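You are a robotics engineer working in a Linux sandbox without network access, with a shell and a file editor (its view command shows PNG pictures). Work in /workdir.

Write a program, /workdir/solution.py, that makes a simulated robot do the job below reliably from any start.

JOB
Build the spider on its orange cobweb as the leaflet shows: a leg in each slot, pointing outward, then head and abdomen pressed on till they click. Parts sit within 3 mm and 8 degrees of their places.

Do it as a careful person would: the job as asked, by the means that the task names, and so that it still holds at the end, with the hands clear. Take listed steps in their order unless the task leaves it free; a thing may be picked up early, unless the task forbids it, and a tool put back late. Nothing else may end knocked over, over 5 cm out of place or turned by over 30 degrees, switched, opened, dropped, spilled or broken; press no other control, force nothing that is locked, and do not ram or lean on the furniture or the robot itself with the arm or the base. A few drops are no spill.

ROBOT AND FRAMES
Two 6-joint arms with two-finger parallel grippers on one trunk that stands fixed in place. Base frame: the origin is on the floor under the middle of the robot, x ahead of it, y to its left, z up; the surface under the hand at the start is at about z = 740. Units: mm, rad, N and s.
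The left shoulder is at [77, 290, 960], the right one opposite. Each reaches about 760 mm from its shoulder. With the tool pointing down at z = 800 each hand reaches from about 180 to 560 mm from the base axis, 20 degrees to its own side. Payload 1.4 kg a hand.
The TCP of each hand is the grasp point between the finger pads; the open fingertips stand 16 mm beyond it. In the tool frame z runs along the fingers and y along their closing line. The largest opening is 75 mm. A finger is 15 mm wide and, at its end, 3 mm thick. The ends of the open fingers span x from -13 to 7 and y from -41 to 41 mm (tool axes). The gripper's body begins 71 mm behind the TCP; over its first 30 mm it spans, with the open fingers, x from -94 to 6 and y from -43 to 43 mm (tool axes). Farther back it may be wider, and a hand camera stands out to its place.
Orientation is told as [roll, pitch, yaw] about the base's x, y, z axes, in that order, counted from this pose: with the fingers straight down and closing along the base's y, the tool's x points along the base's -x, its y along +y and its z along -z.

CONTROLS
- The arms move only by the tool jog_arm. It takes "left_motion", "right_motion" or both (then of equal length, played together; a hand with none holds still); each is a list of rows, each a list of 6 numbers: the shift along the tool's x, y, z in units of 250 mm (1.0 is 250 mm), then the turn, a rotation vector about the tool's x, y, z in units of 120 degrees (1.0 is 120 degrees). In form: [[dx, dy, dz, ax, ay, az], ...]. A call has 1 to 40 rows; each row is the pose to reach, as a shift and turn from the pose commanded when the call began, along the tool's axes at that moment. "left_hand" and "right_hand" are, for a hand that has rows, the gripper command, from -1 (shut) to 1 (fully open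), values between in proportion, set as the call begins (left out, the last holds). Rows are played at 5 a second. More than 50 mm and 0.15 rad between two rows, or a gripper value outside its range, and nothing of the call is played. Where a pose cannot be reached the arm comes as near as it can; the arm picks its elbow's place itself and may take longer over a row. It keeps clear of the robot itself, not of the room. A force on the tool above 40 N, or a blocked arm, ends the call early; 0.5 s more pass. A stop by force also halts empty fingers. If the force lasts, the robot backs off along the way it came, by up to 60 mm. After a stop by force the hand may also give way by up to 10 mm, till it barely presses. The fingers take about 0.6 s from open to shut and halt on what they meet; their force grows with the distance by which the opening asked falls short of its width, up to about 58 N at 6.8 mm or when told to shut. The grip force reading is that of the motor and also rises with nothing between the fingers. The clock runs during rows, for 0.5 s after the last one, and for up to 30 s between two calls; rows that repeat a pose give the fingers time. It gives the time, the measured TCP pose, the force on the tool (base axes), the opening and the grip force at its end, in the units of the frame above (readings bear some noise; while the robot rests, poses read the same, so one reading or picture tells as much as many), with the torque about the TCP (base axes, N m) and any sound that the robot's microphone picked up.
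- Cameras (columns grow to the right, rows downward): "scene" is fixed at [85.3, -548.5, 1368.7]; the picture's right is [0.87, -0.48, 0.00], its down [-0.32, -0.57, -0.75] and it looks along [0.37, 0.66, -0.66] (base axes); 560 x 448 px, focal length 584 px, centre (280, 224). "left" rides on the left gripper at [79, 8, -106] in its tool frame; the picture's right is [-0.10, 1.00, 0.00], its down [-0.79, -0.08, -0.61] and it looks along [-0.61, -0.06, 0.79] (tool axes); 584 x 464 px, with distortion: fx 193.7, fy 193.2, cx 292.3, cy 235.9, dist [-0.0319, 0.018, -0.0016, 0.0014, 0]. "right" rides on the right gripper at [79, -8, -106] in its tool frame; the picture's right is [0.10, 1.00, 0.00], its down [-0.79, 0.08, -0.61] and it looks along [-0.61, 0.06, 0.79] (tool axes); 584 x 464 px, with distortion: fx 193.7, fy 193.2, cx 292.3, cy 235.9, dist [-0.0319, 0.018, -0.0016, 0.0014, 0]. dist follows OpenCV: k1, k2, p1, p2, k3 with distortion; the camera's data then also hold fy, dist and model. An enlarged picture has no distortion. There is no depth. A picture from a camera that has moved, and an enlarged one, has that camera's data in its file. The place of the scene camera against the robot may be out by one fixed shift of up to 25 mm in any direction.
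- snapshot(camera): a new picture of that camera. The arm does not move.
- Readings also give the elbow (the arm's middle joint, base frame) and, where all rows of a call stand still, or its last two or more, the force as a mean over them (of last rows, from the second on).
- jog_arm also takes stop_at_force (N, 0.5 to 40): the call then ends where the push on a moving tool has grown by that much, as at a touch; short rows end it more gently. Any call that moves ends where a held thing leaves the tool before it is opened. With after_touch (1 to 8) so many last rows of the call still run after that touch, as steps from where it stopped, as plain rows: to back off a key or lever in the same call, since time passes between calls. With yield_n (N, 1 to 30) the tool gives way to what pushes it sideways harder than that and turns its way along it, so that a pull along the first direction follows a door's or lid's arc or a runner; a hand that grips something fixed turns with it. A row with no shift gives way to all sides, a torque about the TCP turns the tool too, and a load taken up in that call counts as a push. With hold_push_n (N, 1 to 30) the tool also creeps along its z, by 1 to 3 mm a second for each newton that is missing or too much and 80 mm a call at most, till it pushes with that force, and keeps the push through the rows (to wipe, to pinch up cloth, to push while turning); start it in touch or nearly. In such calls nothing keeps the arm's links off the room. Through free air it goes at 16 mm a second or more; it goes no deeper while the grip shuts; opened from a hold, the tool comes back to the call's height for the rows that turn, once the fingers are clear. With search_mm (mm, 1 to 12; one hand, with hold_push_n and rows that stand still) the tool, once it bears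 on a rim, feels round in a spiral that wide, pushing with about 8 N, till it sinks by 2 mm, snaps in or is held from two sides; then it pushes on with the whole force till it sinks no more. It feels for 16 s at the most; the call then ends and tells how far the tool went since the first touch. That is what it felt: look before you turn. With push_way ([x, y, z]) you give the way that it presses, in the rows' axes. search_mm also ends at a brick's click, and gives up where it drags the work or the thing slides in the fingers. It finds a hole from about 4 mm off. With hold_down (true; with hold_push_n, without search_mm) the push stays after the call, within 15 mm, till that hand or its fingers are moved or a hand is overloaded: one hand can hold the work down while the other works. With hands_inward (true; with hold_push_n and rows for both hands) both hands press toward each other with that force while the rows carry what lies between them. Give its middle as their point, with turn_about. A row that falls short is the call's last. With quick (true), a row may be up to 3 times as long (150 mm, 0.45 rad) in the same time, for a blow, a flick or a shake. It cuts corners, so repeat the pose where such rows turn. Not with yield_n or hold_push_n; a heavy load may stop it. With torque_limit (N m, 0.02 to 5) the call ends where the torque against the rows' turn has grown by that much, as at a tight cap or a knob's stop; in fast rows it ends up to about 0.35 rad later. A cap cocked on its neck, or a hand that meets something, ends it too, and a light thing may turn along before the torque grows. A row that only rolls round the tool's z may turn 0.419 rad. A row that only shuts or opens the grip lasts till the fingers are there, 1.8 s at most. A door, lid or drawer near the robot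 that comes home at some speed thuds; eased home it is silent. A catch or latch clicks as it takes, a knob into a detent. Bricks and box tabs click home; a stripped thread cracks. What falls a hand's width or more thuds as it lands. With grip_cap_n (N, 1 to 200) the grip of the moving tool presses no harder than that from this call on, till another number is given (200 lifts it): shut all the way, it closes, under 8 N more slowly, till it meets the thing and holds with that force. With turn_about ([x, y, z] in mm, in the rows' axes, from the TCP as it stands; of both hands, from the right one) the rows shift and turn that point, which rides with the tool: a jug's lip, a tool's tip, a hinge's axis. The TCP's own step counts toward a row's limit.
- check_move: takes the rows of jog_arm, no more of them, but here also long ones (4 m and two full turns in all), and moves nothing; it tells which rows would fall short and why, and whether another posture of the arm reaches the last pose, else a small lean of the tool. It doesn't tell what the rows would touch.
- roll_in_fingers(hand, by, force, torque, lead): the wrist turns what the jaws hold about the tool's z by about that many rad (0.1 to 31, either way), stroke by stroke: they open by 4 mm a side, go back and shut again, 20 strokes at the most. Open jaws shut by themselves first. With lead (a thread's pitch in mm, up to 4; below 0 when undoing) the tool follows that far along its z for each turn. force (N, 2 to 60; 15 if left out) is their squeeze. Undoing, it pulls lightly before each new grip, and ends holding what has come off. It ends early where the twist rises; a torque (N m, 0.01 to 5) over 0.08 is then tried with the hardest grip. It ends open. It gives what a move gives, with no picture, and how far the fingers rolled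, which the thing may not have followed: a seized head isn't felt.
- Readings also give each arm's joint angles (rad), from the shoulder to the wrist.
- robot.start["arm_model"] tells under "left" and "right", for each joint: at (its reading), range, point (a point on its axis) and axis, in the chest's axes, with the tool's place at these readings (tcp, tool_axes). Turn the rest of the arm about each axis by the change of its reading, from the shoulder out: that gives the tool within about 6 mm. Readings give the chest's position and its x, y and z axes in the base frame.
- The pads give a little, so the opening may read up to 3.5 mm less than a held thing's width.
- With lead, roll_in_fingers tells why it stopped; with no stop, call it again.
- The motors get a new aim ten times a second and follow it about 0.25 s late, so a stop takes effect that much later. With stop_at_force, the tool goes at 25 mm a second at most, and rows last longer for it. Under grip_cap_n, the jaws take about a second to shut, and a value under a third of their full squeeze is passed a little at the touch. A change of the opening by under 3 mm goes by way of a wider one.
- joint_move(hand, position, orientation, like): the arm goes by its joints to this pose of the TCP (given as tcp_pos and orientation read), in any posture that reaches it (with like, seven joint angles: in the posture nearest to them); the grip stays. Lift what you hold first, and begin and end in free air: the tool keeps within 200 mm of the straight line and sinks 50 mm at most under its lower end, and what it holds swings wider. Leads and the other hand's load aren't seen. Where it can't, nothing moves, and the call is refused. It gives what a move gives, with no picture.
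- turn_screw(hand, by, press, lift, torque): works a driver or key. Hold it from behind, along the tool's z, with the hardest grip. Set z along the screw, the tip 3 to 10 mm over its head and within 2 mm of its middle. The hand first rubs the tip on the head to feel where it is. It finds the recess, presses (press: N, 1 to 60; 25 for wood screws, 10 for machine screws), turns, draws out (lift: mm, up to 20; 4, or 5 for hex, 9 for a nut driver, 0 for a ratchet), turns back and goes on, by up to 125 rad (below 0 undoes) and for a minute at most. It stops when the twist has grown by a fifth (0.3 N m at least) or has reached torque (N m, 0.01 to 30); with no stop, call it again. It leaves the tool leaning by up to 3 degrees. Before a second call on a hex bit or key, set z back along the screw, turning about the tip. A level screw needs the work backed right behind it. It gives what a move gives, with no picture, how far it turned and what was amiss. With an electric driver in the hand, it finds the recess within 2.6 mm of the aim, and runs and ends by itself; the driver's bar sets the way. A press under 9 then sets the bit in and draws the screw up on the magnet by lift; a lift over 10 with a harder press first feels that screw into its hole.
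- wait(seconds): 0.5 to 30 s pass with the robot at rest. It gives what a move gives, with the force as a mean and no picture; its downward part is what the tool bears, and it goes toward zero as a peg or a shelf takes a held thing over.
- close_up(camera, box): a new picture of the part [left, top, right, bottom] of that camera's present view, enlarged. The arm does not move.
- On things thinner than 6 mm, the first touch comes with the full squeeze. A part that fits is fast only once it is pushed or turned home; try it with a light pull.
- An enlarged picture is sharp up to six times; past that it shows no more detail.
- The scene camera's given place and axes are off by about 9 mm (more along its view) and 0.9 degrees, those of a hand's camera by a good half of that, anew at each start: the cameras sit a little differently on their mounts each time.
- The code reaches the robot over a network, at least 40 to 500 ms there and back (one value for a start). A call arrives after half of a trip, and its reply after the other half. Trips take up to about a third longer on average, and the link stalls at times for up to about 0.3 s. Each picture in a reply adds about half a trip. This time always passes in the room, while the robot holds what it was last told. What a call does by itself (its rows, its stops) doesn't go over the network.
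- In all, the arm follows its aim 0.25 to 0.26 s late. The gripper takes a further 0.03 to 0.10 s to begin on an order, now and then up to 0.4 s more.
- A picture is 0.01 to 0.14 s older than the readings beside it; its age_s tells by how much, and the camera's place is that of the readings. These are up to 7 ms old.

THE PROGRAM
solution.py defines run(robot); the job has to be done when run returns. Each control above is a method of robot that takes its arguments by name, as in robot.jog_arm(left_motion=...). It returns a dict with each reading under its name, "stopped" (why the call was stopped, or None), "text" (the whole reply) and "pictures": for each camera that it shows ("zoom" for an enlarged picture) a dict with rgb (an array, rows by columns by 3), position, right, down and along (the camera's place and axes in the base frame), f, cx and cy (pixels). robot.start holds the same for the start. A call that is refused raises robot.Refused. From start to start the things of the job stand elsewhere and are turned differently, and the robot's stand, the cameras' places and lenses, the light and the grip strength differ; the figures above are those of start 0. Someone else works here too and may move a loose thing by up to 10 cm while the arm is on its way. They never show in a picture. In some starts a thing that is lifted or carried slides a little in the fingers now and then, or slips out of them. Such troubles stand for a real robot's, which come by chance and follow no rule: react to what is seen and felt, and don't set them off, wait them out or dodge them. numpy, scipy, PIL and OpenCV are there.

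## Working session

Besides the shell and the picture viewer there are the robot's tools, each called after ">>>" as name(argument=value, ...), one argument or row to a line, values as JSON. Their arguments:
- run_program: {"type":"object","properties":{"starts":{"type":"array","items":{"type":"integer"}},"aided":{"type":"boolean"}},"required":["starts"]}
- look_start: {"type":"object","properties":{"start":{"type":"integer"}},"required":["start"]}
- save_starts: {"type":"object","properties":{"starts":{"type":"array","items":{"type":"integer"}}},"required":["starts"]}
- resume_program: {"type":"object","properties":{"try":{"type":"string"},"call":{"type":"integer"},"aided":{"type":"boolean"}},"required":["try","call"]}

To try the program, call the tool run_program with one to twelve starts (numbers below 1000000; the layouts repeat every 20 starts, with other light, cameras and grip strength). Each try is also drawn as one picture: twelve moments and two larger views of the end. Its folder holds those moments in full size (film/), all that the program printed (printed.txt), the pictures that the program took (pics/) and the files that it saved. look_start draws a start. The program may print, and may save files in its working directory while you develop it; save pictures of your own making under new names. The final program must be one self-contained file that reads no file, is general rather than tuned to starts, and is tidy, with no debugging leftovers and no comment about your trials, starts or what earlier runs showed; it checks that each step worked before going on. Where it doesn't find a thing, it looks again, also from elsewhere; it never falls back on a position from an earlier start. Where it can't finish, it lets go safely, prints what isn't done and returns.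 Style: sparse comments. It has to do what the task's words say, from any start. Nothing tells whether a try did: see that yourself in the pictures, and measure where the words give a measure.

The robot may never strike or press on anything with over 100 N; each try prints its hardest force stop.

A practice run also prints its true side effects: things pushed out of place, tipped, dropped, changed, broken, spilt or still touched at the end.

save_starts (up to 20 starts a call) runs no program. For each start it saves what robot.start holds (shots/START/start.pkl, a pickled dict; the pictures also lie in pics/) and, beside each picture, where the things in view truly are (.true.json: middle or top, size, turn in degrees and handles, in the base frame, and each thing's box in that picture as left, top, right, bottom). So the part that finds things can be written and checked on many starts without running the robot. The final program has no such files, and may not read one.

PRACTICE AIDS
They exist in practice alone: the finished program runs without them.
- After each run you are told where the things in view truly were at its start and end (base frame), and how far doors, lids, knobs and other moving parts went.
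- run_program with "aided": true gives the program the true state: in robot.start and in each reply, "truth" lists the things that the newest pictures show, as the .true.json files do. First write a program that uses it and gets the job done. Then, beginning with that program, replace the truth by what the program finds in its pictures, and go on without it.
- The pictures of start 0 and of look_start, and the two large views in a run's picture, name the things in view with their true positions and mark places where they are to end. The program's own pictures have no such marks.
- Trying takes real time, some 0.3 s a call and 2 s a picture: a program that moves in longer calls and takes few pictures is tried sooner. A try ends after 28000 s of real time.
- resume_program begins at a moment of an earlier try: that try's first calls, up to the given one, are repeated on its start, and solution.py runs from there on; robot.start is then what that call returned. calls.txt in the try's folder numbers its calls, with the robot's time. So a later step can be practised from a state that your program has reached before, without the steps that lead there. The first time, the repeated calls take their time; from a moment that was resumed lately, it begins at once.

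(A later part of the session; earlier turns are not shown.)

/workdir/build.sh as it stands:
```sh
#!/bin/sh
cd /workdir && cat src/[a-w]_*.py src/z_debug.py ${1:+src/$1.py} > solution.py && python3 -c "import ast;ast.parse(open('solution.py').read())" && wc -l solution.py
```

```bash
cd /workdir; cat src/h_plan.py src/d_find.py
```

```text
# ---------------------------------------------------------------- choosing grasps and places

def grasps(point, pad, yaws, leans):
    """Tool poses in a thing's axes that put the spot pad of the fingers on its point."""
    return np.array([pose(point, facing(yaw * DEG, lean * DEG)) @ pose(-np.array(pad, float))
                     for yaw in yaws for lean in leans])


def crossing(a, b, t, side, leans):
    """Tool poses that take a lying leg across its limb from a to b, with the camera toward a."""
    u, z = unit(b - a), -side * EY
    return [pose(a + t * (b - a), np.c_[-u, np.cross(u, z), z] @ rot(-EY * lean * DEG)) @ pose((-1, 0, -12.5))
            for lean in leans]


ROUND = range(0, 360, 15)
# A stray leg is taken by the hip if it stands, by the shin to be handed over if it lies, or else any way.
BY_HIP = [grasps(point, (1, 0, 16), (0,), range(-20, 26, 5)) for point in ((6, 0, 30), (13, 0, 39))]
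BY_SHIN = [crossing(ANKLE, FOOT, 0.3, side, (-20, -10, 0, 10)) for side in (1, -1)]
ANY_WAY = ([crossing(*ends, t, side, (-25, 0, 25)) for a, b, *_ in LIMBS for ends in ((a, b), (b, a))
            for t in (0.35, 0.65) for side in (1, -1)]
           + [grasps(point, (1, 0, 11), (0, 180), range(0, 360, 20)) for a, b, *_ in LIMBS for point in (a, (a + b) / 2)])
STRAY_WAYS = np.repeat(["hip", "left", "right", "any"],
                       [sum(map(len, group)) for group in (BY_HIP, BY_SHIN[:1], BY_SHIN[1:], ANY_WAY)])
PASSABLE = np.array([STRAY_WAYS == hand for hand in HANDS])
GRASPS = {
    "leg": BY_HIP[0],
    "stray": np.vstack(BY_HIP + BY_SHIN + ANY_WAY),
    "web": grasps((0, 0, 28.3), (3, 0, 13.5), ROUND, (0, 8, 16, 24, 32)),
    "head": grasps((0, 0, 11.5), (1, 0, 9), ROUND, (-20, -10, 0, 10, 20, 30, 40)),
    "abdomen": grasps((0, 0, BELLY_Z), (2.5, 0, 9), (90, 270), range(-30, 46, 5)),
}
WIDTH = {"leg": 8.0, "stray": 7.5, "web": 34.4, "head": 46.6, "abdomen": 50.0}
SEATS = {"head": pose(NECK * EZ), "abdomen": pose((0, POST_Y + 6, POST))}
LEG_SEATS = np.array([flat(0, 0, a, PLATE) @ pose(SLOT_R * EX) for a in SLOTS])
PLATFORM = np.array([185.0, 860.0])
CORNERS = np.vstack([lattice((-94,), (-50, 0, 50), (-68,)), lattice((100,), (-20, 20), (-88, -125)),
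                     *both_fingers(beads(FINGER_FAR, 14), 50)])
GOOD, FAIR = 0.8, 0.35


def lean_of(G):
    return np.arccos(np.clip(-G[..., 2, 2], -1, 1))


def hand_at(W, opening):
    return hand_bulk(opening) @ W[:, :3, :3].swapaxes(1, 2) + W[:, None, :3, 3]


def roomy(gap):
    return ramp(gap, 2.5, 8)


def room_on_stand(name):
    others = [BULK["web"]] + [apply(S, LEG_BULK) for S in LEG_SEATS] + [apply(SEATS["head"], HEAD)] * (name != "head")
    return roomy(cKDTree(np.vstack(others)).query(hand_at(SEATS[name] @ GRASPS[name], WIDTH[name] + 6))[0].min(1))


SEAT_ROOM = {name: room_on_stand(name) for name in PARTS}


def platform_gap(X):
    return np.maximum(X[..., 0] - PLATFORM[0], X[..., 2] - PLATFORM[1])


class Space:
    """What a hand has to keep clear of: the kit, the table, the robot's platform and all beyond the work area."""

    def __init__(self, X, area):
        self.tree, self.area = cKDTree(X), area

    def gap(self, X):
        x, y, z = X[..., 0], X[..., 1], X[..., 2] - TABLE
        (_, right), (back, left) = self.area
        d = np.minimum.reduce([z + 6, platform_gap(X),
                               0.88 * (back + 20 - x) + 0.47 * z,
                               np.maximum(np.minimum(left - y, y - right) + 60, z - 62)])
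        low = z < 95
        d[low] = np.minimum(d[low], self.tree.query(X[low], distance_upper_bound=20)[0])
        return d.min(-1)


class Planner(Scout):
    def __init__(self, robot):
        super().__init__(robot)
        self.filled, self.fitted, self.area = [], [], None
        self.setbacks, self.rng = 0, np.random.default_rng(0)

    def cloud(self, name, T=None, finished=False):
        if name in RACKS:
            X = [RACK_BULK] + [LEG_BULK + y * EY for y in ([] if finished else self.racked[name])]
        else:
            X = [BULK[name]]
        if name == "web":
            X += [apply(LEG_SEATS[s], LEG_BULK) for s in (range(8) if finished else self.filled)]
            X += [apply(SEATS[n], BULK[n]) for n in self.fitted]
        return apply(self.things[name] if T is None else T, np.vstack(X))

    def extent(self):
        X = np.vstack([self.cloud(n)[:, :2] for n in self.things] + ([] if self.area is None else [self.area]))
        return np.array([X.min(0), X.max(0)])

    def space(self, *left_out, extra=(), above=0.0):
        X = np.vstack([self.cloud(n) for n in self.things if n not in left_out] + list(extra))
        return Space(X[X[:, 2] >= TABLE + above], self.extent())

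    def ease(self, W):
        """From 0 to 1 for each arm: how well it reaches the poses W and just above them."""
        room = [np.minimum(arm.room(W), arm.room(shifted(W, 30 * EZ)) + 0.04) for arm in self.arms]
        ease, near = np.clip(np.array(room) / 0.16, 0, 1) - lean_of(W) * 0.3, W[..., 0, 3] < 340
        corners = CORNERS @ W[near][:, :3, :3].swapaxes(1, 2) + W[near][:, None, :3, 3]
        ease[:, near] = np.minimum(ease[:, near], ramp(platform_gap(corners).min(1), 0, 14))
        return ease

    def merit(self, name, T, space, play, wanted=1.0):
        """For each arm and grasp: how well it holds the thing at T, with the fingers opened by play."""
        W = T @ GRASPS[name]
        merit = np.minimum(self.ease(W), wanted)
        some = merit.max(0) > 0.1
        merit[:, some] = np.minimum(merit[:, some], roomy(space.gap(hand_at(W[some], WIDTH[name] + play))))
        return merit

    def seat_merit(self, name, web):
        some = SEAT_ROOM[name] > 0.1
        merit = np.zeros((2, len(some)))
        merit[:, some] = np.minimum(self.ease(web @ SEATS[name] @ GRASPS[name][some]), SEAT_ROOM[name][some])
        return merit

    def leg_plan(self, web):
        """For each empty slot: merit, slot, rack, berth, arm and grasp."""
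        legs = [(rack, y) for rack in RACKS for y in self.racked[rack]]
        slots = [s for s in range(8) if s not in self.filled]
        if not legs or not slots:
            return []
        take = self.ease(np.array([self.things[rack] @ pose(y * EY) @ GRASPS["leg"] for rack, y in legs]))
        put = self.ease(web @ LEG_SEATS[slots][:, None] @ GRASPS["leg"])
        M = np.minimum(put[:, :, None], take[:, None]).transpose(1, 2, 0, 3)
        plan = []
        for i, j in zip(*linear_sum_assignment((1.2 - M.max((2, 3))) ** 4)):
            arm, G = self.best("leg", M[i, j])
            plan.append((M[i, j].max(), slots[i], *legs[j], arm, G))
        return plan

    def best(self, name, merit):
        """The best arm and grasp; after setbacks, one of the better ones."""
        whim = self.rng.uniform(0, 0.04 * min(self.setbacks, 5), merit.shape) * (merit > FAIR)
        a, g = np.unravel_index(np.argmax(merit + whim), merit.shape)
        return self.arms[a], GRASPS[name][g]

    def worth(self, web):
        """How well the rest of the spider can be built with the stand at web."""
        return min([step[0] for step in self.leg_plan(web)]
                   + [self.seat_merit(n, web).max() for n in PARTS if n not in self.fitted])

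    def lane(self, goal):
        A = self.things["web"]
        return np.linspace(A[:3, 3], goal[:3, 3], 12)

    def in_lane(self, name, goal):
        return name in self.things and cKDTree(self.lane(goal)[:, :2]).query(self.cloud(name)[:, :2])[0].min() < 110

    def stand_place(self):
        """The nearest good place for the stand."""
        web = self.things["web"]
        best, score = web, self.worth(web)
        if score > 0.5:
            return web
        racks = cKDTree(np.vstack([self.cloud(n, finished=True)[:, :2] for n in RACKS]))
        take = self.merit("web", web, self.space("web", *PARTS, extra=[self.legs_on(web)]), 16)
        for dx, dy, turn in sorted(lattice(range(-210, 151, 10), range(-80, 81, 10), range(-105, 106, 15)), key=norm):
            T = flat(web[0, 3] + dx, web[1, 3] + dy, heading(web) + turn * DEG)
            cost = 0.1 + norm([dx, dy, turn]) / 500
            if GOOD - cost < score:
                break
            gaps = racks.query(self.lane(T)[:, :2])[0]
            if gaps[-1] < 112 or gaps.min() < min(108, gaps[0] - 1) or T[0, 3] < self.area[0, 0] + 60:
                continue
            cost += 0.08 * sum(self.in_lane(n, T) for n in PARTS)
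            if min(self.seat_merit("abdomen", T).max(), GOOD) - cost > score:
                value = min(self.worth(T), np.minimum(take, self.ease(T @ GRASPS["web"])).max(), GOOD) - cost
                if value > score:
                    best, score = T, value
        return best

    def legs_on(self, web):
        return np.vstack([apply(web @ LEG_SEATS[s], LEG_BULK) for s in self.filled] + [np.zeros((1, 3))])

    def parking(self, name, here, take, wanted, web):
        """A free place for a thing that rests as at here, to be reached by the grasps take and left by those wanted."""
        now, later = self.space(name), self.space(name, "web", extra=[self.cloud("web", web, name in PARTS)])
        middle = apply(here, BULK[name]).mean(0) * [1, 1, 0] + TABLE * EZ
        (x0, y0), (x1, y1) = self.area + [[25], [-25]]
        spots = lattice(np.arange(x0, x1, 15), np.arange(y0, y1, 15), (TABLE,))
        free = np.minimum(now.tree.query(spots + 10 * EZ)[0], cKDTree(self.lane(web)).query(spots)[0] - 100)
        costs = np.linalg.norm(spots - middle, axis=1) / 2500 + 0.3 * ramp(free, 75, 45)
        best, score = None, 0.0
        for k in [k for k in np.argsort(costs) if free[k] > 45][:250]:
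            for turn in np.arange(0, 360, 20) * DEG:
                T, cost = pose(spots[k], rot(EZ * turn)) @ shifted(here, -middle), costs[k] + abs(wrap(turn)) / 60
                if GOOD - cost < score:
                    continue
                ease = self.ease(T @ GRASPS[name])
                if min(np.minimum(take, ease).max(), np.minimum(wanted, ease).max()) - cost > score:
                    value = min(self.merit(name, T, now, 12, take).max(), self.merit(name, T, later, 16, wanted).max(), GOOD)
                    if value - cost > score:
                        best, score = T, value - cost
        if best is None:
            raise Trouble(f"found no free place for the {name}")
        return best

    def aside(self, name, web):
        """A free place for head or abdomen, from which it can go straight onto the stand at web."""
        here = self.things[name]
        return self.parking(name, here, self.merit(name, here, self.space(name), 16), self.seat_merit(name, web), web)

    def homes(self):
        """Every empty slot and berth: what it belongs to, its key there and its seat."""
        return ([("web", s, LEG_SEATS[s]) for s in range(8) if s not in self.filled]
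                + [(rack, y, pose(y * EY)) for rack in RACKS for y in BERTHS if y not in self.racked[rack]])

    def legs_in(self, base):
        return self.filled if base == "web" else self.racked[base]

    def way_out(self, W, space):
        """A shift along the table after which the stray leg, held at W, lifts without catching."""
        X = np.vstack([apply(self.things["stray"], LEG_SPINE), apply(W, hand_bulk(8))])

        def room(d):
            track = beads(np.array([0 * d, d, d + 70 * EZ]), 4)[3:]
            return min(space.tree.query(X + track[:, None])[0].min(), 3.5) - norm(d) / 100

        return max(np.vstack([0 * EZ] + [circle(r, 2, 12) for r in (20, 40, 60)]), key=room)


# ---------------------------------------------------------------- finding things anywhere in a picture

CELL = 3.0
FIELD = lattice(np.arange(90, 790, CELL), np.arange(-450, 450, CELL), (TABLE,)).reshape(234, 300, 3)


def colour_at(view, T, X, test):
    """A colour test at those model points that show in the picture."""
    Y = apply(T, X)
    uv = view.project(Y)
    ok = view.inside(uv) & (Y[:, 2] > 20)
    return test(view.sample(uv[ok])) if ok.any() else np.zeros(0)


def scan(view, camera, template, turns=(0,), keep=3, floor=0.3):
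    """Places on the table that best match template, a list of (image, model points, weight)."""
    plans, rim = {}, 34

    def plan(k, z):
        if (k, z) not in plans:
            Y = apply(inv(camera), FIELD + z * EZ)
            uv = view.project(Y).astype(np.float32)
            seen = view.inside(uv) & (Y[..., 2] > 20)
            plans[k, z] = cv2.remap(np.float32(template[k][0]), uv, None, cv2.INTER_LINEAR) * seen
        return plans[k, z]

    rows, columns = FIELD.shape[0] - 2 * rim, FIELD.shape[1] - 2 * rim
    score = np.zeros((len(turns), rows, columns), np.float32)
    for layer, turn in zip(score, turns):
        for k, (_, X, weight) in enumerate(template):
            for x, y, z in X @ rot(EZ * turn).T:
                i, j = rim + int(round(x / CELL)), rim + int(round(y / CELL))
                layer += np.float32(weight / len(X)) * plan(k, 6 * round(z / 6))[i:i + rows, j:j + columns]
    cells, found = FIELD[rim:-rim, rim:-rim], []
    while len(found) < keep and score.max() > floor:
        t, i, j = np.unravel_index(np.argmax(score), score.shape)
        found.append(inv(camera) @ flat(*cells[i, j, :2], turns[t]))
        score[:, np.linalg.norm(cells - cells[i, j], axis=-1) < 50] = 0
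    return found


def darkness(view, size):
    """How much darker each pixel is than the surroundings, for things up to size pixels wide."""
    level = cv2.GaussianBlur(bright(view.rgb), (0, 0), 0.7)
    around = cv2.morphologyEx(level, cv2.MORPH_CLOSE, np.ones((size, size), np.uint8))
    return ramp(level / (around + 1), 0.75, 0.5)


def on_table(camera, r, slack=25):
    T = camera @ r.T
    return abs(T[2, 3] - TABLE) < slack and tilt(T) < 8 * DEG


def pixels(view, T, mm):
    return [int(np.clip(r * view.f[0] / norm(T[:3, 3]), 3, 60)) for r in mm]


def settle_web(view, T, sigma):
    """Fits the outline, then the threads; the heading is right but for a multiple of 30 degrees."""
    T = fit(view, web_outline, T, sigma, reaches=pixels(view, T, (22, 14, 8, 4))).T
    turns = [T @ flat(0, 0, a * DEG, 0) for a in range(-15, 15, 3)]
    reach = min(12, *pixels(view, T, (3,)))
    S = max((fit(view, web_model, S, sigma, reaches=(reach,)) for S in turns), key=lambda r: r.hits).T
    return fit(view, web_model, S, sigma, reaches=(reach, reach, 4, 3, 3))


def post_side(view, T):
    spot = np.vstack([circle(r, POST, 8) for r in (3, 8)]) + POST_Y * EY
    turns = [T @ flat(0, 0, k * 30 * DEG, 0) for k in range(12)]
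    score = np.array([colour_at(view, S, spot, lambda c: purple(c) - 0.5 * orange(c)).sum() / len(spot)
                      - behind_body(spot - POST_Y * EY + apply(inv(T) @ S, POST_Y * EY) + 12 * EZ, inv(T)[:3, 3]).mean()
                      for S in turns])
    best, second = np.argsort(-score)[:2]
    return turns[best] if score[best] > 0.35 and score[best] > score[second] + 0.3 else None


def spot_web(view, camera):
    return scan(view, camera, [(purple(view.rgb), np.vstack([circle(8, DISC, 4), circle(28, 18, 12)]), 0.5),
                               (orange(view.rgb), np.vstack([circle(70, 0, 12), circle(86, 0, 12)]), 0.5)], floor=0.45)


def spot_racks(view, camera):
    thin, spine = darkness(view, 15), beads(np.array([HIP + 0.3 * (KNEE - HIP), KNEE, ANKLE, FOOT]), 14)
    legs = np.vstack([spine + y * EY for y in BERTHS])
    gaps = np.vstack([spine[::2] + y * EY for y in (-84, -42, 0, 42, 84)])
    bar = lattice((-3,), (-73, -42, 0, 42, 73), (18,))
    return scan(view, camera, [(thin, legs, 0.8), (thin, gaps, -0.6), (wood(view.rgb), bar, 0.2)],
                np.arange(0, 360, 6) * DEG, keep=4, floor=0.4)


def spot_head(view, camera):
    skin, web = purple(view.rgb), orange(view.rgb) * (1 - wood(view.rgb))
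    return scan(view, camera, [(skin + lime(view.rgb), circle(16, 12, 12), 0.6), (skin, circle(7, 12, 6), 0.4),
                               (skin, circle(34, 12, 16), -1.0), (web, circle(40, 12, 16), -0.4)], floor=0.4)


def spot_abdomen(view, camera):
    dark = darkness(view, 71)
    spots = orange(view.rgb) * (1 - wood(view.rgb))
    return scan(view, camera, [(dark, np.vstack([circle(9, 18, 6), circle(19, 18, 12)]), 1.0),
                               (spots, lattice((-6, 0, 6), (-6, 0, 6), (42,)), 0.4),
                               (dark, circle(46, 18, 16), -0.7)], keep=4, floor=0.4)


def face_points(name, eye):
    if name == "head":
        return [V[::9] * 0.5 + V.mean(0) * 0.5 + n for V, n in EYES if n @ unit(eye - V[0]) > 0.1], lime
    return [S * 0.7 + S.mean(0) * 0.3 for S, n in SPOTS if n @ unit(eye - S[0]) > 0.2], orange


MODELS = {"head": head_model, "abdomen": abdomen_model}


def settle_part(view, name, T, sigma, mm=14):
    """Fits head or abdomen, whichever way it faces."""
    model = MODELS[name]
    rim = lambda eye: [g for g in model(eye) if g[3] in ("dusky", "black")]
    S = search(view, rim, T, sigma, mm).T
    S = fit(view, rim, S, sigma, T, pixels(view, T, (6, 3, 1))).T
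    turns = [S @ flat(0, 0, a * DEG, 0) for a in range(0, 360, 6)]
    score = []
    for S in turns:
        patches, test = face_points(name, inv(S)[:3, 3])
        score.append(sum((colour_at(view, S, X, test) - 0.4).sum() / len(X) for X in patches))
    score = np.array(score)
    tops = [k for k in np.argsort(-score) if score[k] >= max(score[k - 1], score[(k + 1) % len(turns)])][:3]
    fits = [fit(view, model, turns[k], sigma, reaches=pixels(view, T, (5, 4, 2, 1, 0, 0))) for k in {0, *tops}]
    return max(fits, key=lambda r: r.hits)


# ---------------------------------------------------------------- finding a fallen leg in several pictures

VOXEL = 3.5
BONES = beads(np.array([[0, 0, 11], [0, 0, 22], KNEE, ANKLE, FOOT]), 7) - KNEE


def ink(view):
    """Where the picture shows something thin, dark and colourless."""
    c = cv2.GaussianBlur(view.rgb, (0, 0), 0.7)
    level, size = bright(c), 2 * int(view.f[0] / 25) + 1
    around = cv2.morphologyEx(level, cv2.MORPH_CLOSE, np.ones((size, size), np.uint8)) + 1
    return ramp(level / around, 0.75, 0.5) * ramp((level - c.min(-1)) / around, 0.3, 0.18)


def carve(shots, known, low, high):
    """For each voxel: how black it looks in all the shots where nothing known lies in line with it."""
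    grid = np.stack(np.meshgrid(*[np.arange(a, b, VOXEL) for a, b in zip(low, high)], indexing="ij"), -1)
    sums = np.zeros(grid.shape[:3] + (2,))
    for view, camera in shots:
        free, K = np.float32(view.mask == 0), apply(inv(camera), known)
        for uv, z in zip(view.project(K), np.maximum(K[:, 2], 50)):
            cv2.circle(free, np.clip(uv, -99, 999).round().astype(int).tolist(), int(3 * view.f[0] / z + 1), 0, -1)
        uv = np.float32(view.project(apply(inv(camera), grid))).reshape(len(grid), -1, 2)
        layers = np.float32(np.dstack([ink(view) * free, free]) * (1 if view.dist is None else 0.5))
        sums += cv2.remap(layers, uv, None, cv2.INTER_LINEAR).reshape(sums.shape)
    return grid, sums[..., 0] / (sums[..., 1] + 0.6)


def leg_guesses(grid, black, rng):
    """Poses that lay a leg's spine through black voxels, the best first."""
    def score(p, R, volume, X=BONES):
        i = (p[:, None] + X @ R.swapaxes(1, 2) - grid[0, 0, 0]) / VOXEL
        return map_coordinates(volume, np.moveaxis(i, -1, 0), order=1).mean(1)

    blurred = gaussian_filter(black ** 2, 1.0)
    p = rng.choice(grid[black > 0.5], 200000)
    R = Rotation.from_quat(rng.normal(size=(len(p), 4))).as_matrix()
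    top = np.argsort(-score(p, R, blurred, BONES[::3]))[:600]
    p, R = p[top], R[top]
    for volume, sizes in ((blurred, np.geomspace(4, 1.5, 40)), (black, np.geomspace(2, 0.5, 40))):
        best = score(p, R, volume)
        for size in sizes:
            q = p + rng.normal(0, size / 2, p.shape)
            S = R @ Rotation.from_rotvec(rng.normal(0, size / 50, p.shape)).as_matrix()
            new = score(q, S, volume)
            up = new > best
            p[up], R[up], best[up] = q[up], S[up], new[up]
    guesses, floor = [], 0.75 * best.max()
    while len(guesses) < 12 and best.max() > floor:
        k = np.argmax(best)
        guesses += [pose(p[k], R[k] @ rot(EZ * flip)) @ pose(-KNEE) for flip in (0, np.pi)]
        best[(np.linalg.norm(p - p[k], axis=1) < 12) & (np.linalg.norm(R - R[k], axis=(1, 2)) < 0.5)] = 0
    return guesses


def fit_shots(shots, model, T):
    """One pose in the base frame that fits several pictures, each given with its camera's pose."""
    for mm in (3, 1.5):
        cov, hits, count = np.diag(spread(mm, 1.5 * mm) ** 2), 0, 0
        for view, camera in sorted(shots, key=lambda shot: shot[0].f[0]):
            S = inv(camera) @ T
            r = fit(view, model, S, cov + np.diag(spread(0.7, 0.3) ** 2), reaches=pixels(view, S, (mm, 0)))
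            if r.cov is not None:
                T, cov, hits, count = camera @ r.T, r.cov, hits + r.hits, count + r.count
    return Fit(T, hits, count)


def trace_leg(shots, known, area):
    """A leg, lying any way, that explains black in the shots which the known things do not."""
    grid, black = carve(shots, known, np.r_[area[0] - (50, 90), TABLE], np.r_[area[1] + 90, TABLE + 85])
    rng = np.random.default_rng(0)
    for _ in range(5):
        guesses = leg_guesses(grid, black, rng) if black.max() > 0.5 else []
        if not guesses:
            break
        r = max((fit_shots(shots, leg_model, T) for T in guesses), key=lambda r: r.hits)
        if r.share > 0.45 and r.hits > 250:
            return r.T
        black[np.linalg.norm(grid - apply(guesses[0], LEG_MIDDLE), axis=-1) < 25] = 0
        black[cKDTree(apply(guesses[0], BONES + KNEE)).query(grid, distance_upper_bound=9)[0] < 9] = 0
    return None
```

```bash
cd /workdir; cat src/b_fit.py src/c_models.py; ./build.sh x4
```

```text
# ---------------------------------------------------------------- fitting outlines to pictures

def camera_pose(pic):
    u, _, v = np.linalg.svd(np.array([pic["right"], pic["down"], pic["along"]], float).T)
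    return pose(pic["position"], u @ v)


class View:
    def __init__(self, pic, gain=1.0):
        self.rgb = np.asarray(pic["rgb"], np.float32) * np.float32(gain)
        self.h, self.w = self.rgb.shape[:2]
        self.f = np.array([pic["f"], pic.get("fy", pic["f"])], float)
        self.c = np.array([pic["cx"], pic["cy"]], float) - 0.5
        self.dist = np.array(pic["dist"], float) if pic.get("dist") is not None else None
        self.mask = None

    def project(self, X):
        X = np.asarray(X, float)
        p = X[..., :2] / np.maximum(X[..., 2:], 1.0)
        if self.dist is not None:
            k1, k2, p1, p2 = self.dist[:4]
            x, y = p[..., 0], p[..., 1]
            r2 = np.minimum(x * x + y * y, 6.0)
            g = 1 + k1 * r2 + k2 * r2 * r2
            p = np.stack([x * g + 2 * p1 * x * y + p2 * (r2 + 2 * x * x),
                          y * g + p1 * (r2 + 2 * y * y) + 2 * p2 * x * y], -1)
        return p * self.f + self.c

    def rays(self, uv):
        uv = np.asarray(uv, float)
        X = np.concatenate([(uv - self.c) / self.f, np.ones(uv.shape[:-1] + (1,))], -1)
        for _ in range(0 if self.dist is None else 8):
            X[..., :2] += (uv - self.project(X)) / self.f
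        return X

    def inside(self, uv, margin=2):
        ok = (uv >= margin).all(-1) & (uv[..., 0] < self.w - 1 - margin) & (uv[..., 1] < self.h - 1 - margin)
        if self.mask is not None:
            i = np.clip(np.round(uv), 0, [self.w - 1, self.h - 1]).astype(int)
            ok &= self.mask[i[..., 1], i[..., 0]] == 0
        return ok

    def sample(self, uv):
        m = np.asarray(uv, np.float32).reshape(len(uv), -1, 2)
        return cv2.remap(self.rgb, m, None, cv2.INTER_LINEAR).reshape(uv.shape[:-1] + (3,))


def bright(c):
    return np.maximum(np.maximum(c[..., 0], c[..., 1]), c[..., 2])


def orange(c):
    r, g, b = c[..., 0] + 3, c[..., 1], c[..., 2]
    return ramp(g / r, 0.74, 0.66) * ramp(b / r, 0.58, 0.48) * ramp(r, 45, 70) * ramp(g - b, 2, 10)


def purple(c):
    r, g, b = c[..., 0], c[..., 1] + 3, c[..., 2]
    return ramp(b / g, 1.2, 1.45) * ramp(r / g, 0.95, 1.1) * ramp(b, 25, 40)


def lime(c):
    r, g, b = c[..., 0] + 3, c[..., 1] + 3, c[..., 2]
    return ramp(g / r, 0.74, 0.82) * ramp(b / g, 0.8, 0.66) * ramp(g, 45, 65)


def wood(c):
    r, g, b = c[..., 0] + 3, c[..., 1], c[..., 2]
    return ramp(b / r, 0.72, 0.62) * ramp(r, 50, 70) * ramp(g / r, 0.5, 0.58)


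def slide(P, k):
    return np.roll(P, -k, 1)


def thread_line(P, scale):
    k = int(np.clip(round(0.9 * scale + 1), 2, 7))
    a, b = slide(P, -k), slide(P, k)
    red = gaussian_filter1d(P[..., 0], 0.2 * k, axis=1)
    dip = 1 - 2 * red / (a[..., 0] + b[..., 0] + 1)
    return dip * ramp(dip, 0.0, 0.06) * np.minimum(orange(a), orange(b)) * 2


def contrast_edge(within):
    def response(P, scale):
        d = np.linalg.norm(slide(P, -1) - slide(P, 1), axis=-1)
        a, b = slide(P, -3), slide(P, 3)
        return d / (bright(a) + bright(b) + 30) * 2 * within(a, b)
    return response


def blackness(a, b):
    return ramp(bright(a), 125, 95) * ramp(bright(b) / (bright(a) + 5), 1.1, 1.5)


def duskiness(a, b):
    inner, outer = (a[..., 2] + 2) / (a[..., 1] + 3), (b[..., 2] + 2) / (b[..., 1] + 3)
    return ramp(inner, 0.88, 1.05) * np.maximum(ramp(inner / outer, 1.04, 1.2), ramp(bright(b) / (bright(a) + 5), 1.3, 1.7))


EDGES = {
    "thread": thread_line,
    "orange": contrast_edge(lambda a, b: orange(a) * (1 - orange(b))),
    "purple": contrast_edge(lambda a, b: purple(a) * (1 - purple(b))),
    "dusky": contrast_edge(duskiness),
    "lime": contrast_edge(lambda a, b: lime(a) * (1 - lime(b))),
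    "wood": contrast_edge(lambda a, b: wood(a) * ramp(bright(b), 50, 70)),
    "black": contrast_edge(blackness),
    "any": contrast_edge(lambda a, b: 1.0),
}


def marks(X, along, out, kind):
    """Outline points with their direction along the edge and a direction across it, outward."""
    X = np.asarray(X, float).reshape(-1, 3)
    return X, np.broadcast_to(along, X.shape), np.broadcast_to(out, X.shape), kind


def segment(a, b, out, kind, gap=1.5, trim=0.5):
    a, b = np.asarray(a, float), np.asarray(b, float)
    n = norm(b - a)
    t = np.linspace(trim, n - trim, max(2, int(round(n / gap)))) / n
    return marks(a + t[:, None] * (b - a), (b - a) / n, np.asarray(out, float), kind)


def merged(groups):
    kinds = sorted({g[3] for g in groups})
    return [tuple(np.vstack([g[i] for g in groups if g[3] == k]) for i in range(3)) + (k,) for k in kinds]


def normals(view, T, X, along, out):
    uv = view.project(apply(T, X))
    t = unit(view.project(apply(T, X + 0.1 * along)) - uv)
    n = np.stack([t[:, 1], -t[:, 0]], 1)
    flip = ((view.project(apply(T, X + 0.1 * out)) - uv) * n).sum(1) < 0
    return uv, np.where(flip[:, None], -n, n)


def responses(view, T, model, reach):
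    """Edge strength along the normal of every outline point that lies in the picture."""
    got = []
    for X, along, out, kind in model(inv(T)[:3, 3]):
        uv, n = normals(view, T, X, along, out)
        depth = apply(T, X)[:, 2]
        ok = view.inside(uv, 4) & (depth > 20)
        if ok.sum() < 2:
            continue
        X, uv, n = X[ok], uv[ok], n[ok]
        s = np.arange(-reach - 8, reach + 9.0)
        line = uv[:, None] + s[None, :, None] * n[:, None]
        t = np.stack([-n[:, 1], n[:, 0]], 1)[:, None]
        P = (view.sample(line - t) + view.sample(line) + view.sample(line + t)) / 3
        R = EDGES[kind](gaussian_filter1d(P, 0.7, axis=1), view.f[0] / np.median(depth[ok]))
        got.append((X, uv, n, (np.maximum(R, 0) * view.inside(line))[:, 8:-8]))
    return [np.concatenate(g) for g in zip(*got)] if got else None


def peaks(R, reach):
    s = np.arange(-reach, reach + 1.0)
    top = (R >= slide(R, 1)) & (R > slide(R, -1))
    top[:, [0, -1]] = False
    i = np.argmax(top * np.sqrt(R) * np.exp(-0.5 * (s / (0.7 * reach)) ** 2), 1).clip(1, 2 * reach - 1)
    row = np.arange(len(R))
    a, b, c = R[row, i - 1], R[row, i], R[row, i + 1]
    d = s[i] + np.clip(0.5 * (a - c) / np.minimum(a - 2 * b + c, -1e-6), -1, 1)
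    return d, ramp(b, 0.03, 0.15) * top[row, i]


def slopes(view, T, X, n):
    base = view.project(apply(T, X))
    steps = np.diag([0.01] * 3 + [1e-4] * 3)
    return np.stack([((view.project(apply(T @ twist(e), X)) - base) * n).sum(1) / e.sum() for e in steps], 1)


class Fit:
    def __init__(self, T, hits=0.0, count=1, cov=None):
        self.T, self.hits, self.count, self.share, self.cov = T, hits, count, hits / max(count, 1), cov


def fit(view, model, T, sigma, prior=None, reaches=(12, 8, 5, 3, 3)):
    """Pose of model in the camera. sigma is the doubt of prior, along the model's own axes."""
    prior = T if prior is None else prior
    weight = np.linalg.inv(sigma) if np.ndim(sigma) == 2 else np.diag(sigma ** -2.0)
    for reach in reaches:
        got = responses(view, T, model, reach)
        if got is None:
            return Fit(T)
        X, uv, n, R = got
        d, w0 = peaks(R, reach)
        J, off, x = slopes(view, T, X, n), untwist(inv(prior) @ T), np.zeros(6)
        trust = min(1.0, 60.0 / len(X)) / (0.2 * reach) ** 2
        for scale in np.geomspace(reach, max(0.25 * reach, 0.7), 6):
            w = w0 / (1 + ((d - J @ x) / scale) ** 2) ** 2 * trust
            H = J.T @ (J * w[:, None]) + weight
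            x = np.linalg.solve(H, J.T @ (w * d) - weight @ off)
        T = T @ twist(x)
    return Fit(T, float((w0 * (np.abs(d - J @ x) < 1.0)).sum()), len(X), np.linalg.inv(H))


def sweep(view, model, T, reach, keep=3):
    """Poses, turned about the camera, at which the outline lies best on the picture's edges."""
    got = responses(view, T, model, int(1.5 * reach) + 2)
    if got is None:
        return [T]
    X, uv, n, R = got
    R = gaussian_filter1d(np.minimum(R, 0.25), 1.2 + reach / 25, axis=1)
    g = np.arange(-reach, reach + 1.0, max(1, reach // 20))
    shifts = np.stack(np.meshgrid(g, g), -1).reshape(-1, 2)
    pick = np.arange(len(X))[::max(1, len(X) // 300)]
    score = R[pick, np.round(shifts @ n[pick].T).astype(int) + R.shape[1] // 2].sum(1)
    middle, found = uv.mean(0), []
    for _ in range(keep):
        best = shifts[np.argmax(score)]
        score[np.linalg.norm(shifts - best, axis=1) < max(5, reach / 4)] = -1
        a, b = unit(view.rays([middle, middle + best]))
        found.append(pose(R=rot(np.cross(a, b))) @ T)
    return found


def search(view, model, T, sigma, mm, turns=(0,), keep=2, enough=2.0):
    """Like fit, from a guess that may be mm off and turned by any of turns (degrees)."""
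    reach = int(np.clip(mm * view.f[0] / max(norm(T[:3, 3]), 50), 4, 90))
    best = Fit(T)
    for turn in turns:
        for S in sweep(view, model, T @ flat(0, 0, turn * DEG, 0), reach, keep):
            best = max(best, fit(view, model, S, sigma, T), key=lambda r: r.hits)
            if best.share > enough:
                return best
    return best


# ---------------------------------------------------------------- the kit's parts (mm, origin on the table)

PLATE, DISC, NECK, PEG = 4.0, 23.75, 31.3, 40.5
POST_Y, POST = 62.0, 15.6
SLOT_R = 25.0
SLOTS = np.radians([230, 198, 166, 134, -50, -18, 14, 46])


def circle(r, z, n=48, phase=0.0):
    a = phase + 2 * np.pi * np.arange(n) / n
    return np.c_[r * np.cos(a), r * np.sin(a), np.full(n, float(z))]


def ring_marks(r, z, kind, n=48):
    u = circle(1, 0, n)
    return marks(circle(r, z, n), np.cross(EZ, u), u, kind)


def polygon(V, kind, gap, trim=1.0):
    return [segment(a, b, np.cross(b - a, EZ), kind, gap, trim) for a, b in zip(V, np.roll(V, -1, 0))]


def chosen(group, ok):
    return group[0][ok], group[1][ok], group[2][ok], group[3]


def behind_body(X, eye):
    hidden = np.zeros(len(X), bool)
    for y, r, top in ((0, 36, DISC), (0, 17.5, NECK), (0, 8, PEG), (POST_Y, 13.5, POST), (POST_Y, 8, POST + 9)):
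        a = X[:, :2] - [0, y]
        d = (eye[:2] - X[:, :2]) * np.clip((top - X[:, 2]) / (eye[2] - X[:, 2]), 0, 1)[:, None]
        s = np.clip(-(a * d).sum(1) / ((d * d).sum(1) + 1e-9), 0, 1)
        hidden |= (np.linalg.norm(a + s[:, None] * d, axis=1) < r) & (X[:, 2] < top - 1)
    return hidden


def web_threads():
    groups, sag = [], 1 - np.array([0, 0.116, 0.169, 0.169, 0.116, 0])
    for a in (15 + 30 * np.arange(12)) * DEG:
        u = np.array([np.cos(a), np.sin(a), 0])
        r = (np.arange(3, 7)[:, None] + [0.3, 0.55, 0.75]).reshape(-1, 1) * 94 / 7
        groups.append(marks(r * u + PLATE * EZ, u, np.cross(EZ, u), "thread"))
        b = a + np.arange(6) * 6 * DEG
        for r in np.arange(3, 8) * 94 / 7:
            V = np.c_[r * sag * np.cos(b), r * sag * np.sin(b), np.full(6, PLATE)]
            d = unit(np.diff(V, axis=0))
            groups.append(marks((V[1:] + V[:-1]) / 2, d, np.cross(EZ, d), "thread"))
    return merged(groups)[0]


THREADS = web_threads()
RIM = merged(polygon(circle(100, PLATE, 12, 15 * DEG), "orange", 8, 5))[0]
SLOT_RIMS = merged([g for a in SLOTS for g in polygon(
    np.array([[-5.3, -3.3, DISC], [5.3, -3.3, DISC], [5.3, 3.3, DISC], [-5.3, 3.3, DISC]]) @ rot(EZ * a).T
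    + SLOT_R * rot(EZ * a)[:, 0], "any", 2.5)])[0]


def disc_edge(eye):
    g = ring_marks(34.2, DISC, "purple")
    return chosen(g, ((eye - g[0]) * g[2]).sum(1) < 0)


def web_outline(eye):
    return [ring_marks(98.3, PLATE - 1, "orange", 90), disc_edge(eye)]


def web_model(eye):
    far = chosen(RIM, ((eye - RIM[0]) * RIM[2]).sum(1) < 0)
    return [chosen(g, ~behind_body(g[0], eye)) for g in (THREADS, far)] + [disc_edge(eye)]


def web_and_slots(eye):
    return web_model(eye) + [chosen(SLOT_RIMS, ~behind_body(SLOT_RIMS[0], eye))]



def silhouette(V, eye, kind, n):
    """Outline of the convex body with the corners V."""
    v = unit(V.mean(0) - eye)
    e = unit(np.cross(v, [0.3, 1, 0.1]))
    P = (V - eye) @ np.c_[e, np.cross(v, e)] / ((V - eye) @ v)[:, None]
    rim = cv2.convexHull((P * 1000).astype(np.float32), returnPoints=False).ravel()
    angle = np.arctan2(P[rim, 1], P[rim, 0])
    X = np.stack([np.interp(np.arange(n) * 2 * np.pi / n, angle, c, period=2 * np.pi) for c in V[rim].T], 1)
    Y = (X - eye) / ((X - eye) @ v)[:, None]
    along = unit(np.roll(Y, -1, 0) - np.roll(Y, 1, 0))
    return marks(X, along, np.cross(along, v), kind)


def box_edges(low, high, eye, kind, crease, gap):
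    corner, groups = np.array([low, high], float), []
    for i, j, k in ((0, 1, 2), (1, 2, 0), (2, 0, 1)):
        for s, t in itertools.product((0, 1), repeat=2):
            ends = corner.copy()
            ends[:, j], ends[:, k] = corner[s, j], corner[t, k]
            m, n = np.eye(3)[j] * (2 * s - 1), np.eye(3)[k] * (2 * t - 1)
            v = unit(eye - ends.mean(0))
            if (m @ v) * (n @ v) < 0:
                groups.append(segment(*ends, m + n, kind, gap, 1.0))
            elif crease and min(m @ v, n @ v) > 0.1:
                groups.append(segment(*ends, m + n, crease, gap, 1.0))
    return groups


def box_depth(X, low, high):
    return np.maximum(np.subtract(low, X), X - np.asarray(high)).max(-1)


# A leg's origin lies under its tab, level with its foot; x points outward.
TAB = (-4.84, -3.0, 8.5), (4.84, 3.0, 26.7)
HIP, KNEE, ANKLE, FOOT = np.array([[3.3, 0, 23.8], [30.2, 0, 59.4], [54.0, 0, 29.3], [61.7, 0, 2.2]])
LIMBS = ((HIP, KNEE, (3.95, 3.95), (4.25, 4.25)), (KNEE, ANKLE, (4.36, 3.08), (4.0, 4.0)),
         (ANKLE, FOOT, (3.14, 2.35), (3.94, 3.01)))
LEG_MIDDLE = np.array([30.0, 0, 32])
RACK = (-9.05, -77.9, 0.0), (9.05, 77.9, 18.5)
BERTHS = (-63.0, -21.0, 21.0, 63.0)
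ROUNDING = 2.5


def leg_depth(X):
    d = box_depth(X, *TAB)
    for a, b, radius, half in LIMBS:
        Y = X * [1, 0, 1] - a
        t = np.clip(Y @ (b - a) / ((b - a) @ (b - a)), 0, 1)
        u = np.linalg.norm(Y - t[..., None] * (b - a), axis=-1) - np.interp(t, (0, 1), radius)
        w = np.abs(X[..., 1]) - np.interp(t, (0, 1), half)
        d = np.minimum(d, np.hypot(np.maximum(u + ROUNDING, 0), np.maximum(w + ROUNDING, 0)) - ROUNDING)
    return d


def limb_skin(m, radius, half):
    flat_part = (np.reshape(radius, (-1, 1)) - ROUNDING) * m * [1, 0, 1] / np.sqrt(1.003 - m[:, 1:2] ** 2)
    return flat_part + (np.reshape(half, (-1, 1)) - ROUNDING) * np.tanh(m[:, 1:2] * 20) * EY + ROUNDING * m


def in_sight(group, eye, depth, start=0.0):
    X = group[0]
    line = X[:, None] + np.arange(start, 70, 2.0)[None, :, None] * unit(eye - X)[:, None]
    return chosen(group, depth(line).min(1) > -0.3)


def leg_model(eye):
    groups = box_edges(*TAB, eye, "black", None, 1.1)
    t = np.linspace(0.15, 0.85, 12)
    for a, b, radius, half in LIMBS:
        C = a + t[:, None] * (b - a)
        m = unit(np.cross(b - a, eye - C))
        for s in (m, -m):
            skin = limb_skin(s, np.interp(t, (0, 1), radius), np.interp(t, (0, 1), half))
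            groups.append(marks(C + skin, unit(b - a), s, "black"))
    for c, radius, half in ((KNEE, 5.77, 4.42), (FOOT, 2.35, 3.01)):
        v = unit(eye - c)
        e = unit(np.cross(v, EY + 0.01))
        m = circle(1, 0, 16)[:, :2] @ [e, np.cross(v, e)]
        groups.append(marks(c + limb_skin(m, radius, half), np.cross(v, m), m, "black"))
    return [in_sight(merged(groups)[0], eye, leg_depth, -70)]


def tab_model(eye):
    return [in_sight(merged(box_edges(*TAB, eye, "any", "any", 0.7))[0], eye, leg_depth, 1.0)]


def rack_model(berths):
    def model(eye):
        groups = box_edges(*RACK, eye, "wood", "wood", 3.3)
        for y in berths:
            X, along, out, kind = leg_model(eye - y * EY)[0]
            groups.append(in_sight((X + y * EY, along, out, kind), eye, lambda Y: box_depth(Y, *RACK)))
        return merged(groups)
    return model


# Head and abdomen face their -y.
QUARTER = np.linspace(0, 1.5, 16)
HEAD = np.vstack([circle(23.3, 0, 64)]
                 + [circle(23.3 * np.cos(a) ** 1.17, 12.5 + 14.5 * np.sin(a) ** 1.17, 64) for a in QUARTER])
BALL = np.vstack([circle(np.cos(a), np.sin(a), 64) for a in np.r_[-QUARTER, QUARTER]])
BELLY, BELLY_Z = np.array([25.0, 31.0, 22.46]), 19.54
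ABDOMEN = BALL * BELLY + BELLY_Z * EZ


def head_eye(side, azimuth, r, z, rise, radius, height):
    turn = rot(EZ * (side * azimuth - 90) * DEG)
    R = turn @ rot(EY * (90 - rise) * DEG)
    return (BALL[BALL[:, 2] >= 0][::3] * [radius, radius, height]) @ R.T + turn @ [r, 0, z], R[:, 2]


def belly_spot(y, half_x, half_y):
    S = circle(1, 0, 20) * [half_x, half_y, 0] + y * EY
    S[:, 2] = BELLY[2] * np.sqrt(1 - ((S / BELLY) ** 2).sum(1))
    n = unit(S.mean(0) / BELLY ** 2)
    return S + BELLY_Z * EZ + 0.45 * n, n


EYES = [head_eye(s, *size) for s in (1, -1)
        for size in ((22.3, 21.57, 16.6, 41, 5.12, 3.33), (50.6, 20.12, 18.75, 49, 2.86, 2.19))]
SPOTS = [belly_spot(*s) for s in ((-16.2, 4.35, 2.59), (-5.0, 6.97, 4.49), (8.09, 8.77, 5.78), (20.24, 5.75, 3.18))]


def head_model(eye, kind="dusky"):
    eyes = [silhouette(V, eye, "lime", 20) for V, n in EYES if n @ unit(eye - V[0]) > 0.15]
    return merged([silhouette(HEAD, eye, kind, 90)] + eyes)


def abdomen_model(eye, kind="black"):
    spots = [marks(S, np.roll(S, 1, 0) - np.roll(S, -1, 0), S - S.mean(0), "orange")
             for S, n in SPOTS if n @ unit(eye - S[0]) > 0.25]
    return merged([silhouette(ABDOMEN, eye, kind, 100)] + spots)


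# One finger in the tool's axes, y counted from its inner face: the edge toward the camera and the far edge.
FINGER_NEAR = np.array([[6.8, 2.63, 15.66], [7.17, 7.52, -12.83], [7.48, 18.67, -40.0], [7.7, 28.0, -62.0]])
FINGER_FAR = np.array([[-4.9, -0.07, 14.04], [-22.2, 0.38, -4.97], [-52.4, 2.47, -40.0], [-90.0, 4.0, -62.0]])


def both_fingers(V, width):
    return [(V + width / 2 * EY) * [1, s, 1] for s in (1, -1)]


def finger_model(width):
    groups = []
    for s, near, far in zip((1, -1), both_fingers(FINGER_NEAR, width), both_fingers(FINGER_FAR, width)):
        groups += [segment(near[i], near[i + 1], s * EY, "black", 2, 1.5) for i in (0, 1)]
        groups += [segment(far[i], far[i + 1], -s * EY, "black", 2, 1.0) for i in (0, 1)]
        tip = near[0] + np.linspace(0.4, 0.6, 9)[:, None] * [-1.64, -2.63 * s, 0.34]
        groups.append(marks(tip, EY, EZ + EX, "black"))
    groups = merged(groups)
    return lambda eye: groups


# ---------------------------------------------------------------- bulk, for keeping clear

def beads(V, gap):
    return np.vstack([np.linspace(a, b, int(norm(b - a) / gap) + 2) for a, b in zip(V[:-1], V[1:])])


def lattice(x, y, z):
    return np.array(list(itertools.product(x, y, z)), float)


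def hand_bulk(width):
    edges = (FINGER_NEAR, FINGER_NEAR * [1, 0, 1], FINGER_FAR, FINGER_FAR + 3 * EY, (FINGER_NEAR + FINGER_FAR) / 2)
    fingers = both_fingers(np.vstack([beads(V, 6) for V in edges]), width)
    body = lattice(np.linspace(-94, 6, 6), np.linspace(-50, 50, 6), (-68, -101))
    camera = lattice((35, 65, 100), (-28, 0, 28), (-88, -125))
    return np.vstack(fingers + [body, camera, circle(36, -170, 12) - 43 * EX])


LEG_SPINE = beads(np.array([[0, 0, 12], [0, 0, 22], HIP, KNEE, ANKLE, FOOT]), 4)
LEG_BULK = np.vstack([LEG_SPINE + 4.3 * d for d in (EX, -EX, EY, -EY, EZ)] + [KNEE + 5.8 * BALL[::97]])
RACK_BULK = lattice((-9, 0, 9), np.linspace(-78, 78, 32), (9, 18.5))
BULK = {
    "web": np.vstack([circle(r, PLATE, 2 * r // 3) for r in range(40, 101, 10)]
                     + [circle(34, 14), circle(34, DISC), circle(26, DISC), circle(17, NECK, 24), circle(7, PEG, 8),
                        circle(12, POST, 16) + POST_Y * EY, circle(7, POST + 9, 8) + POST_Y * EY]),
    "head": HEAD[::5],
    "abdomen": ABDOMEN[::5],
    "stray": LEG_BULK,
}
1998 solution.py
```

>>> run_program(
  starts=[0,3],
)

```text
start 0: the program ran to its end; ended at 715 s after 352 calls; force stops 0; side effects: none; picture: runs/021_start0/film.png
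truly, at the start (base frame, mm): cobweb stand middle [388.0, -3.0, 760.0], turned -93.0 degrees; spider leg middle [338.0, 154.0, 772.0], turned 90.0 degrees; spider leg middle [380.0, 154.0, 772.0], turned 90.0 degrees; spider leg middle [422.0, 154.0, 772.0], turned 90.0 degrees; spider leg middle [464.0, 154.0, 772.0], turned 90.0 degrees; spider leg middle [338.0, -190.0, 772.0], turned -90.0 degrees; spider leg middle [380.0, -190.0, 772.0], turned -90.0 degrees; spider leg middle [422.0, -190.0, 772.0], turned -90.0 degrees; spider leg middle [464.0, -190.0, 772.0], turned -90.0 degrees; spider head middle [263.0, 145.0, 753.0], turned 0.0 degrees; spider abdomen middle [223.0, -85.0, 761.0], turned 91.0 degrees; backbone middle [351.0, -338.0, 758.0], turned -70.0 degrees; leg bone middle [464.0, -331.0, 767.0], turned 180.0 degrees; ribcage middle [271.0, -358.0, 765.0], turned -98.0 degrees; leg bone middle [464.0, -369.0, 767.0], turned 180.0 degrees; grinning skull middle [352.0, -428.0, 773.0], turned -105.0 degrees
truly, at the end (base frame, mm): cobweb stand middle [388.0, -1.0, 760.0], turned -93.0 degrees; spider leg middle [430.0, 35.0, 776.0], turned 41.0 degrees; spider leg middle [344.0, -33.0, 776.0], turned -143.0 degrees; spider leg middle [368.0, -52.0, 776.0], turned -112.0 degrees; spider leg middle [399.0, -55.0, 776.0], turned -79.0 degrees; spider leg middle [375.0, 52.0, 776.0], turned 105.0 degrees; spider leg middle [348.0, 37.0, 776.0], turned 137.0 degrees; spider leg middle [405.0, 51.0, 776.0], turned 73.0 degrees; spider leg middle [426.0, -41.0, 776.0], turned -47.0 degrees; spider head middle [388.0, -1.0, 785.0], turned -94.0 degrees; spider abdomen middle [455.0, -5.0, 777.0], turned -94.0 degrees; ribcage middle [271.0,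 -358.0, 765.0], turned -98.0 degrees; grinning skull middle [352.0, -428.0, 773.0], turned -105.0 degrees; pelvis middle [266.0, -458.0, 753.0], turned -80.0 degrees; backbone middle [351.0, -338.0, 758.0], turned -70.0 degrees; leg bone middle [464.0, -369.0, 767.0], turned 180.0 degrees
[]
calls 352 pics 142 cpu 132

start 3: the program ran to its end; ended at 593 s after 287 calls; force stops 0; side effects: none; picture: runs/021_start3/film.png
truly, at the start (base frame, mm): cobweb stand middle [519.0, -20.0, 760.0], turned 89.0 degrees; spider leg middle [388.0, 154.0, 772.0], turned 90.0 degrees; spider leg middle [430.0, 154.0, 772.0], turned 90.0 degrees; spider leg middle [472.0, 154.0, 772.0], turned 90.0 degrees; spider leg middle [514.0, 154.0, 772.0], turned 90.0 degrees; spider leg middle [388.0, -190.0, 772.0], turned -90.0 degrees; spider leg middle [430.0, -190.0, 772.0], turned -90.0 degrees; spider leg middle [472.0, -190.0, 772.0], turned -90.0 degrees; spider leg middle [514.0, -190.0, 772.0], turned -90.0 degrees; spider head middle [306.0, 127.0, 753.0], turned -130.0 degrees; spider abdomen middle [312.0, -52.0, 761.0], turned -46.0 degrees; ribcage middle [321.0, -358.0, 765.0], turned -98.0 degrees; backbone middle [401.0, -338.0, 758.0], turned -70.0 degrees; leg bone middle [514.0, -331.0, 767.0], turned 180.0 degrees; grinning skull middle [402.0, -428.0, 773.0], turned -105.0 degrees; leg bone middle [514.0, -369.0, 767.0], turned 180.0 degrees
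truly, at the end (base frame, mm): cobweb stand middle [500.0, -10.0, 760.0], turned 89.0 degrees; spider leg middle [543.0, 24.0, 776.0], turned 39.0 degrees; spider leg middle [488.0, 43.0, 776.0], turned 103.0 degrees; spider leg middle [518.0, 41.0, 776.0], turned 71.0 degrees; spider leg middle [460.0, -48.0, 776.0], turned -137.0 degrees; spider leg middle [485.0, -63.0, 776.0], turned -106.0 degrees; spider leg middle [516.0, -63.0, 776.0], turned -73.0 degrees; spider leg middle [461.0, 28.0, 776.0], turned 135.0 degrees; spider leg middle [541.0, -46.0, 776.0], turned -41.0 degrees; spider head middle [500.0, -10.0, 785.0], turned 89.0 degrees; spider abdomen middle [433.0, -9.0, 777.0], turned 89.0 degrees; ribcage middle [321.0, -358.0, 765.0], turned -98.0 degrees; pelvis middle [316.0, -458.0, 753.0], turned -80.0 degrees; grinning skull middle [402.0, -428.0, 773.0], turned -105.0 degrees; backbone middle [401.0, -338.0, 758.0], turned -70.0 degrees; leg bone middle [514.0, -369.0, 767.0], turned 180.0 degrees
[]
calls 287 pics 97 cpu 48
```

```bash
cd /workdir; grep -E "inspect|TROUBLE|CHECK|CARRY|Trace" runs/021_start*/said.txt; ./build.sh x8
```

```text
runs/021_start0/said.txt:#233 inspect 0 0.73 [ 0.33 -0.08  0.21  0.04 -0.04 -0.2 ]
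runs/021_start0/said.txt:#233 inspect 1 0.64 [-1.32  0.39  4.34  0.31  2.8  -1.  ]
runs/021_start0/said.txt:#233 inspect 2 0.48 [-1.35  0.25 -4.76  0.58 -1.17 -0.45]
runs/021_start0/said.txt:#233 inspect 3 0.69 [ 0.51  0.18 -0.2  -0.07 -0.27  0.44]
runs/021_start0/said.txt:#233 inspect 4 0.74 [ 0.51  0.09 -0.02  0.11 -0.23  0.32]
runs/021_start0/said.txt:#233 inspect 5 0.70 [ 0.79  0.43 -0.14  0.58 -1.27 -0.13]
runs/021_start0/said.txt:#233 inspect 6 0.45 [-2.18  0.19 -0.61  0.51  6.15  1.76]
runs/021_start0/said.txt:#233 inspect 7 0.72 [ 0.13  0.04 -0.32 -0.35 -0.69  0.19]
runs/021_start0/said.txt:#315 CHECK 0.77 [ 0.19  0.18  1.55  0.68  0.49 -0.64]
runs/021_start0/said.txt:#315 CARRY abdomen right (220.6 -84.0 0.0 y90.3 t0.0) (259.6 -112.5 0.0 y170.3 t0.0) 15
runs/021_start0/said.txt:#351 CHECK 0.84 [ 0.35  1.35 -2.63  0.36 -0.31 -0.12]
runs/021_start3/said.txt:#25 CARRY web right (508.9 -20.7 0.0 y88.0 t0.0) (478.9 -10.7 0.0 y88.0 t0.0) 0
runs/021_start3/said.txt:#219 inspect 0 0.71 [ 0.15 -0.31  0.18 -0.04 -0.11 -0.27]
runs/021_start3/said.txt:#219 inspect 1 0.56 [ 0.46 -0.07 -0.24  0.2  -0.19 -0.37]
runs/021_start3/said.txt:#219 inspect 2 0.67 [ 0.08 -0.44  0.57  0.24 -0.73 -0.39]
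runs/021_start3/said.txt:#219 inspect 3 0.68 [ 0.19  0.15  0.29  0.13 -0.04  0.25]
runs/021_start3/said.txt:#219 inspect 4 0.73 [ 0.06  0.09 -0.05  0.04 -0.26  0.11]
runs/021_start3/said.txt:#219 inspect 5 0.43 [ 0.66 -0.16 -2.32 -0.81  7.14 -0.52]
runs/021_start3/said.txt:#219 inspect 6 0.66 [-0.13  0.26  0.68 -0.   -0.69  0.44]
runs/021_start3/said.txt:#219 inspect 7 0.68 [ 0.13  0.23  0.44  0.08 -0.2  -0.02]
runs/021_start3/said.txt:#264 CHECK 0.61 [-0.27  0.56  0.66  1.96 -0.49 -0.16]
runs/021_start3/said.txt:#286 CHECK 0.64 [-0.08 -2.45 -2.75  1.62 -0.71 -0.39]
2022 solution.py
```

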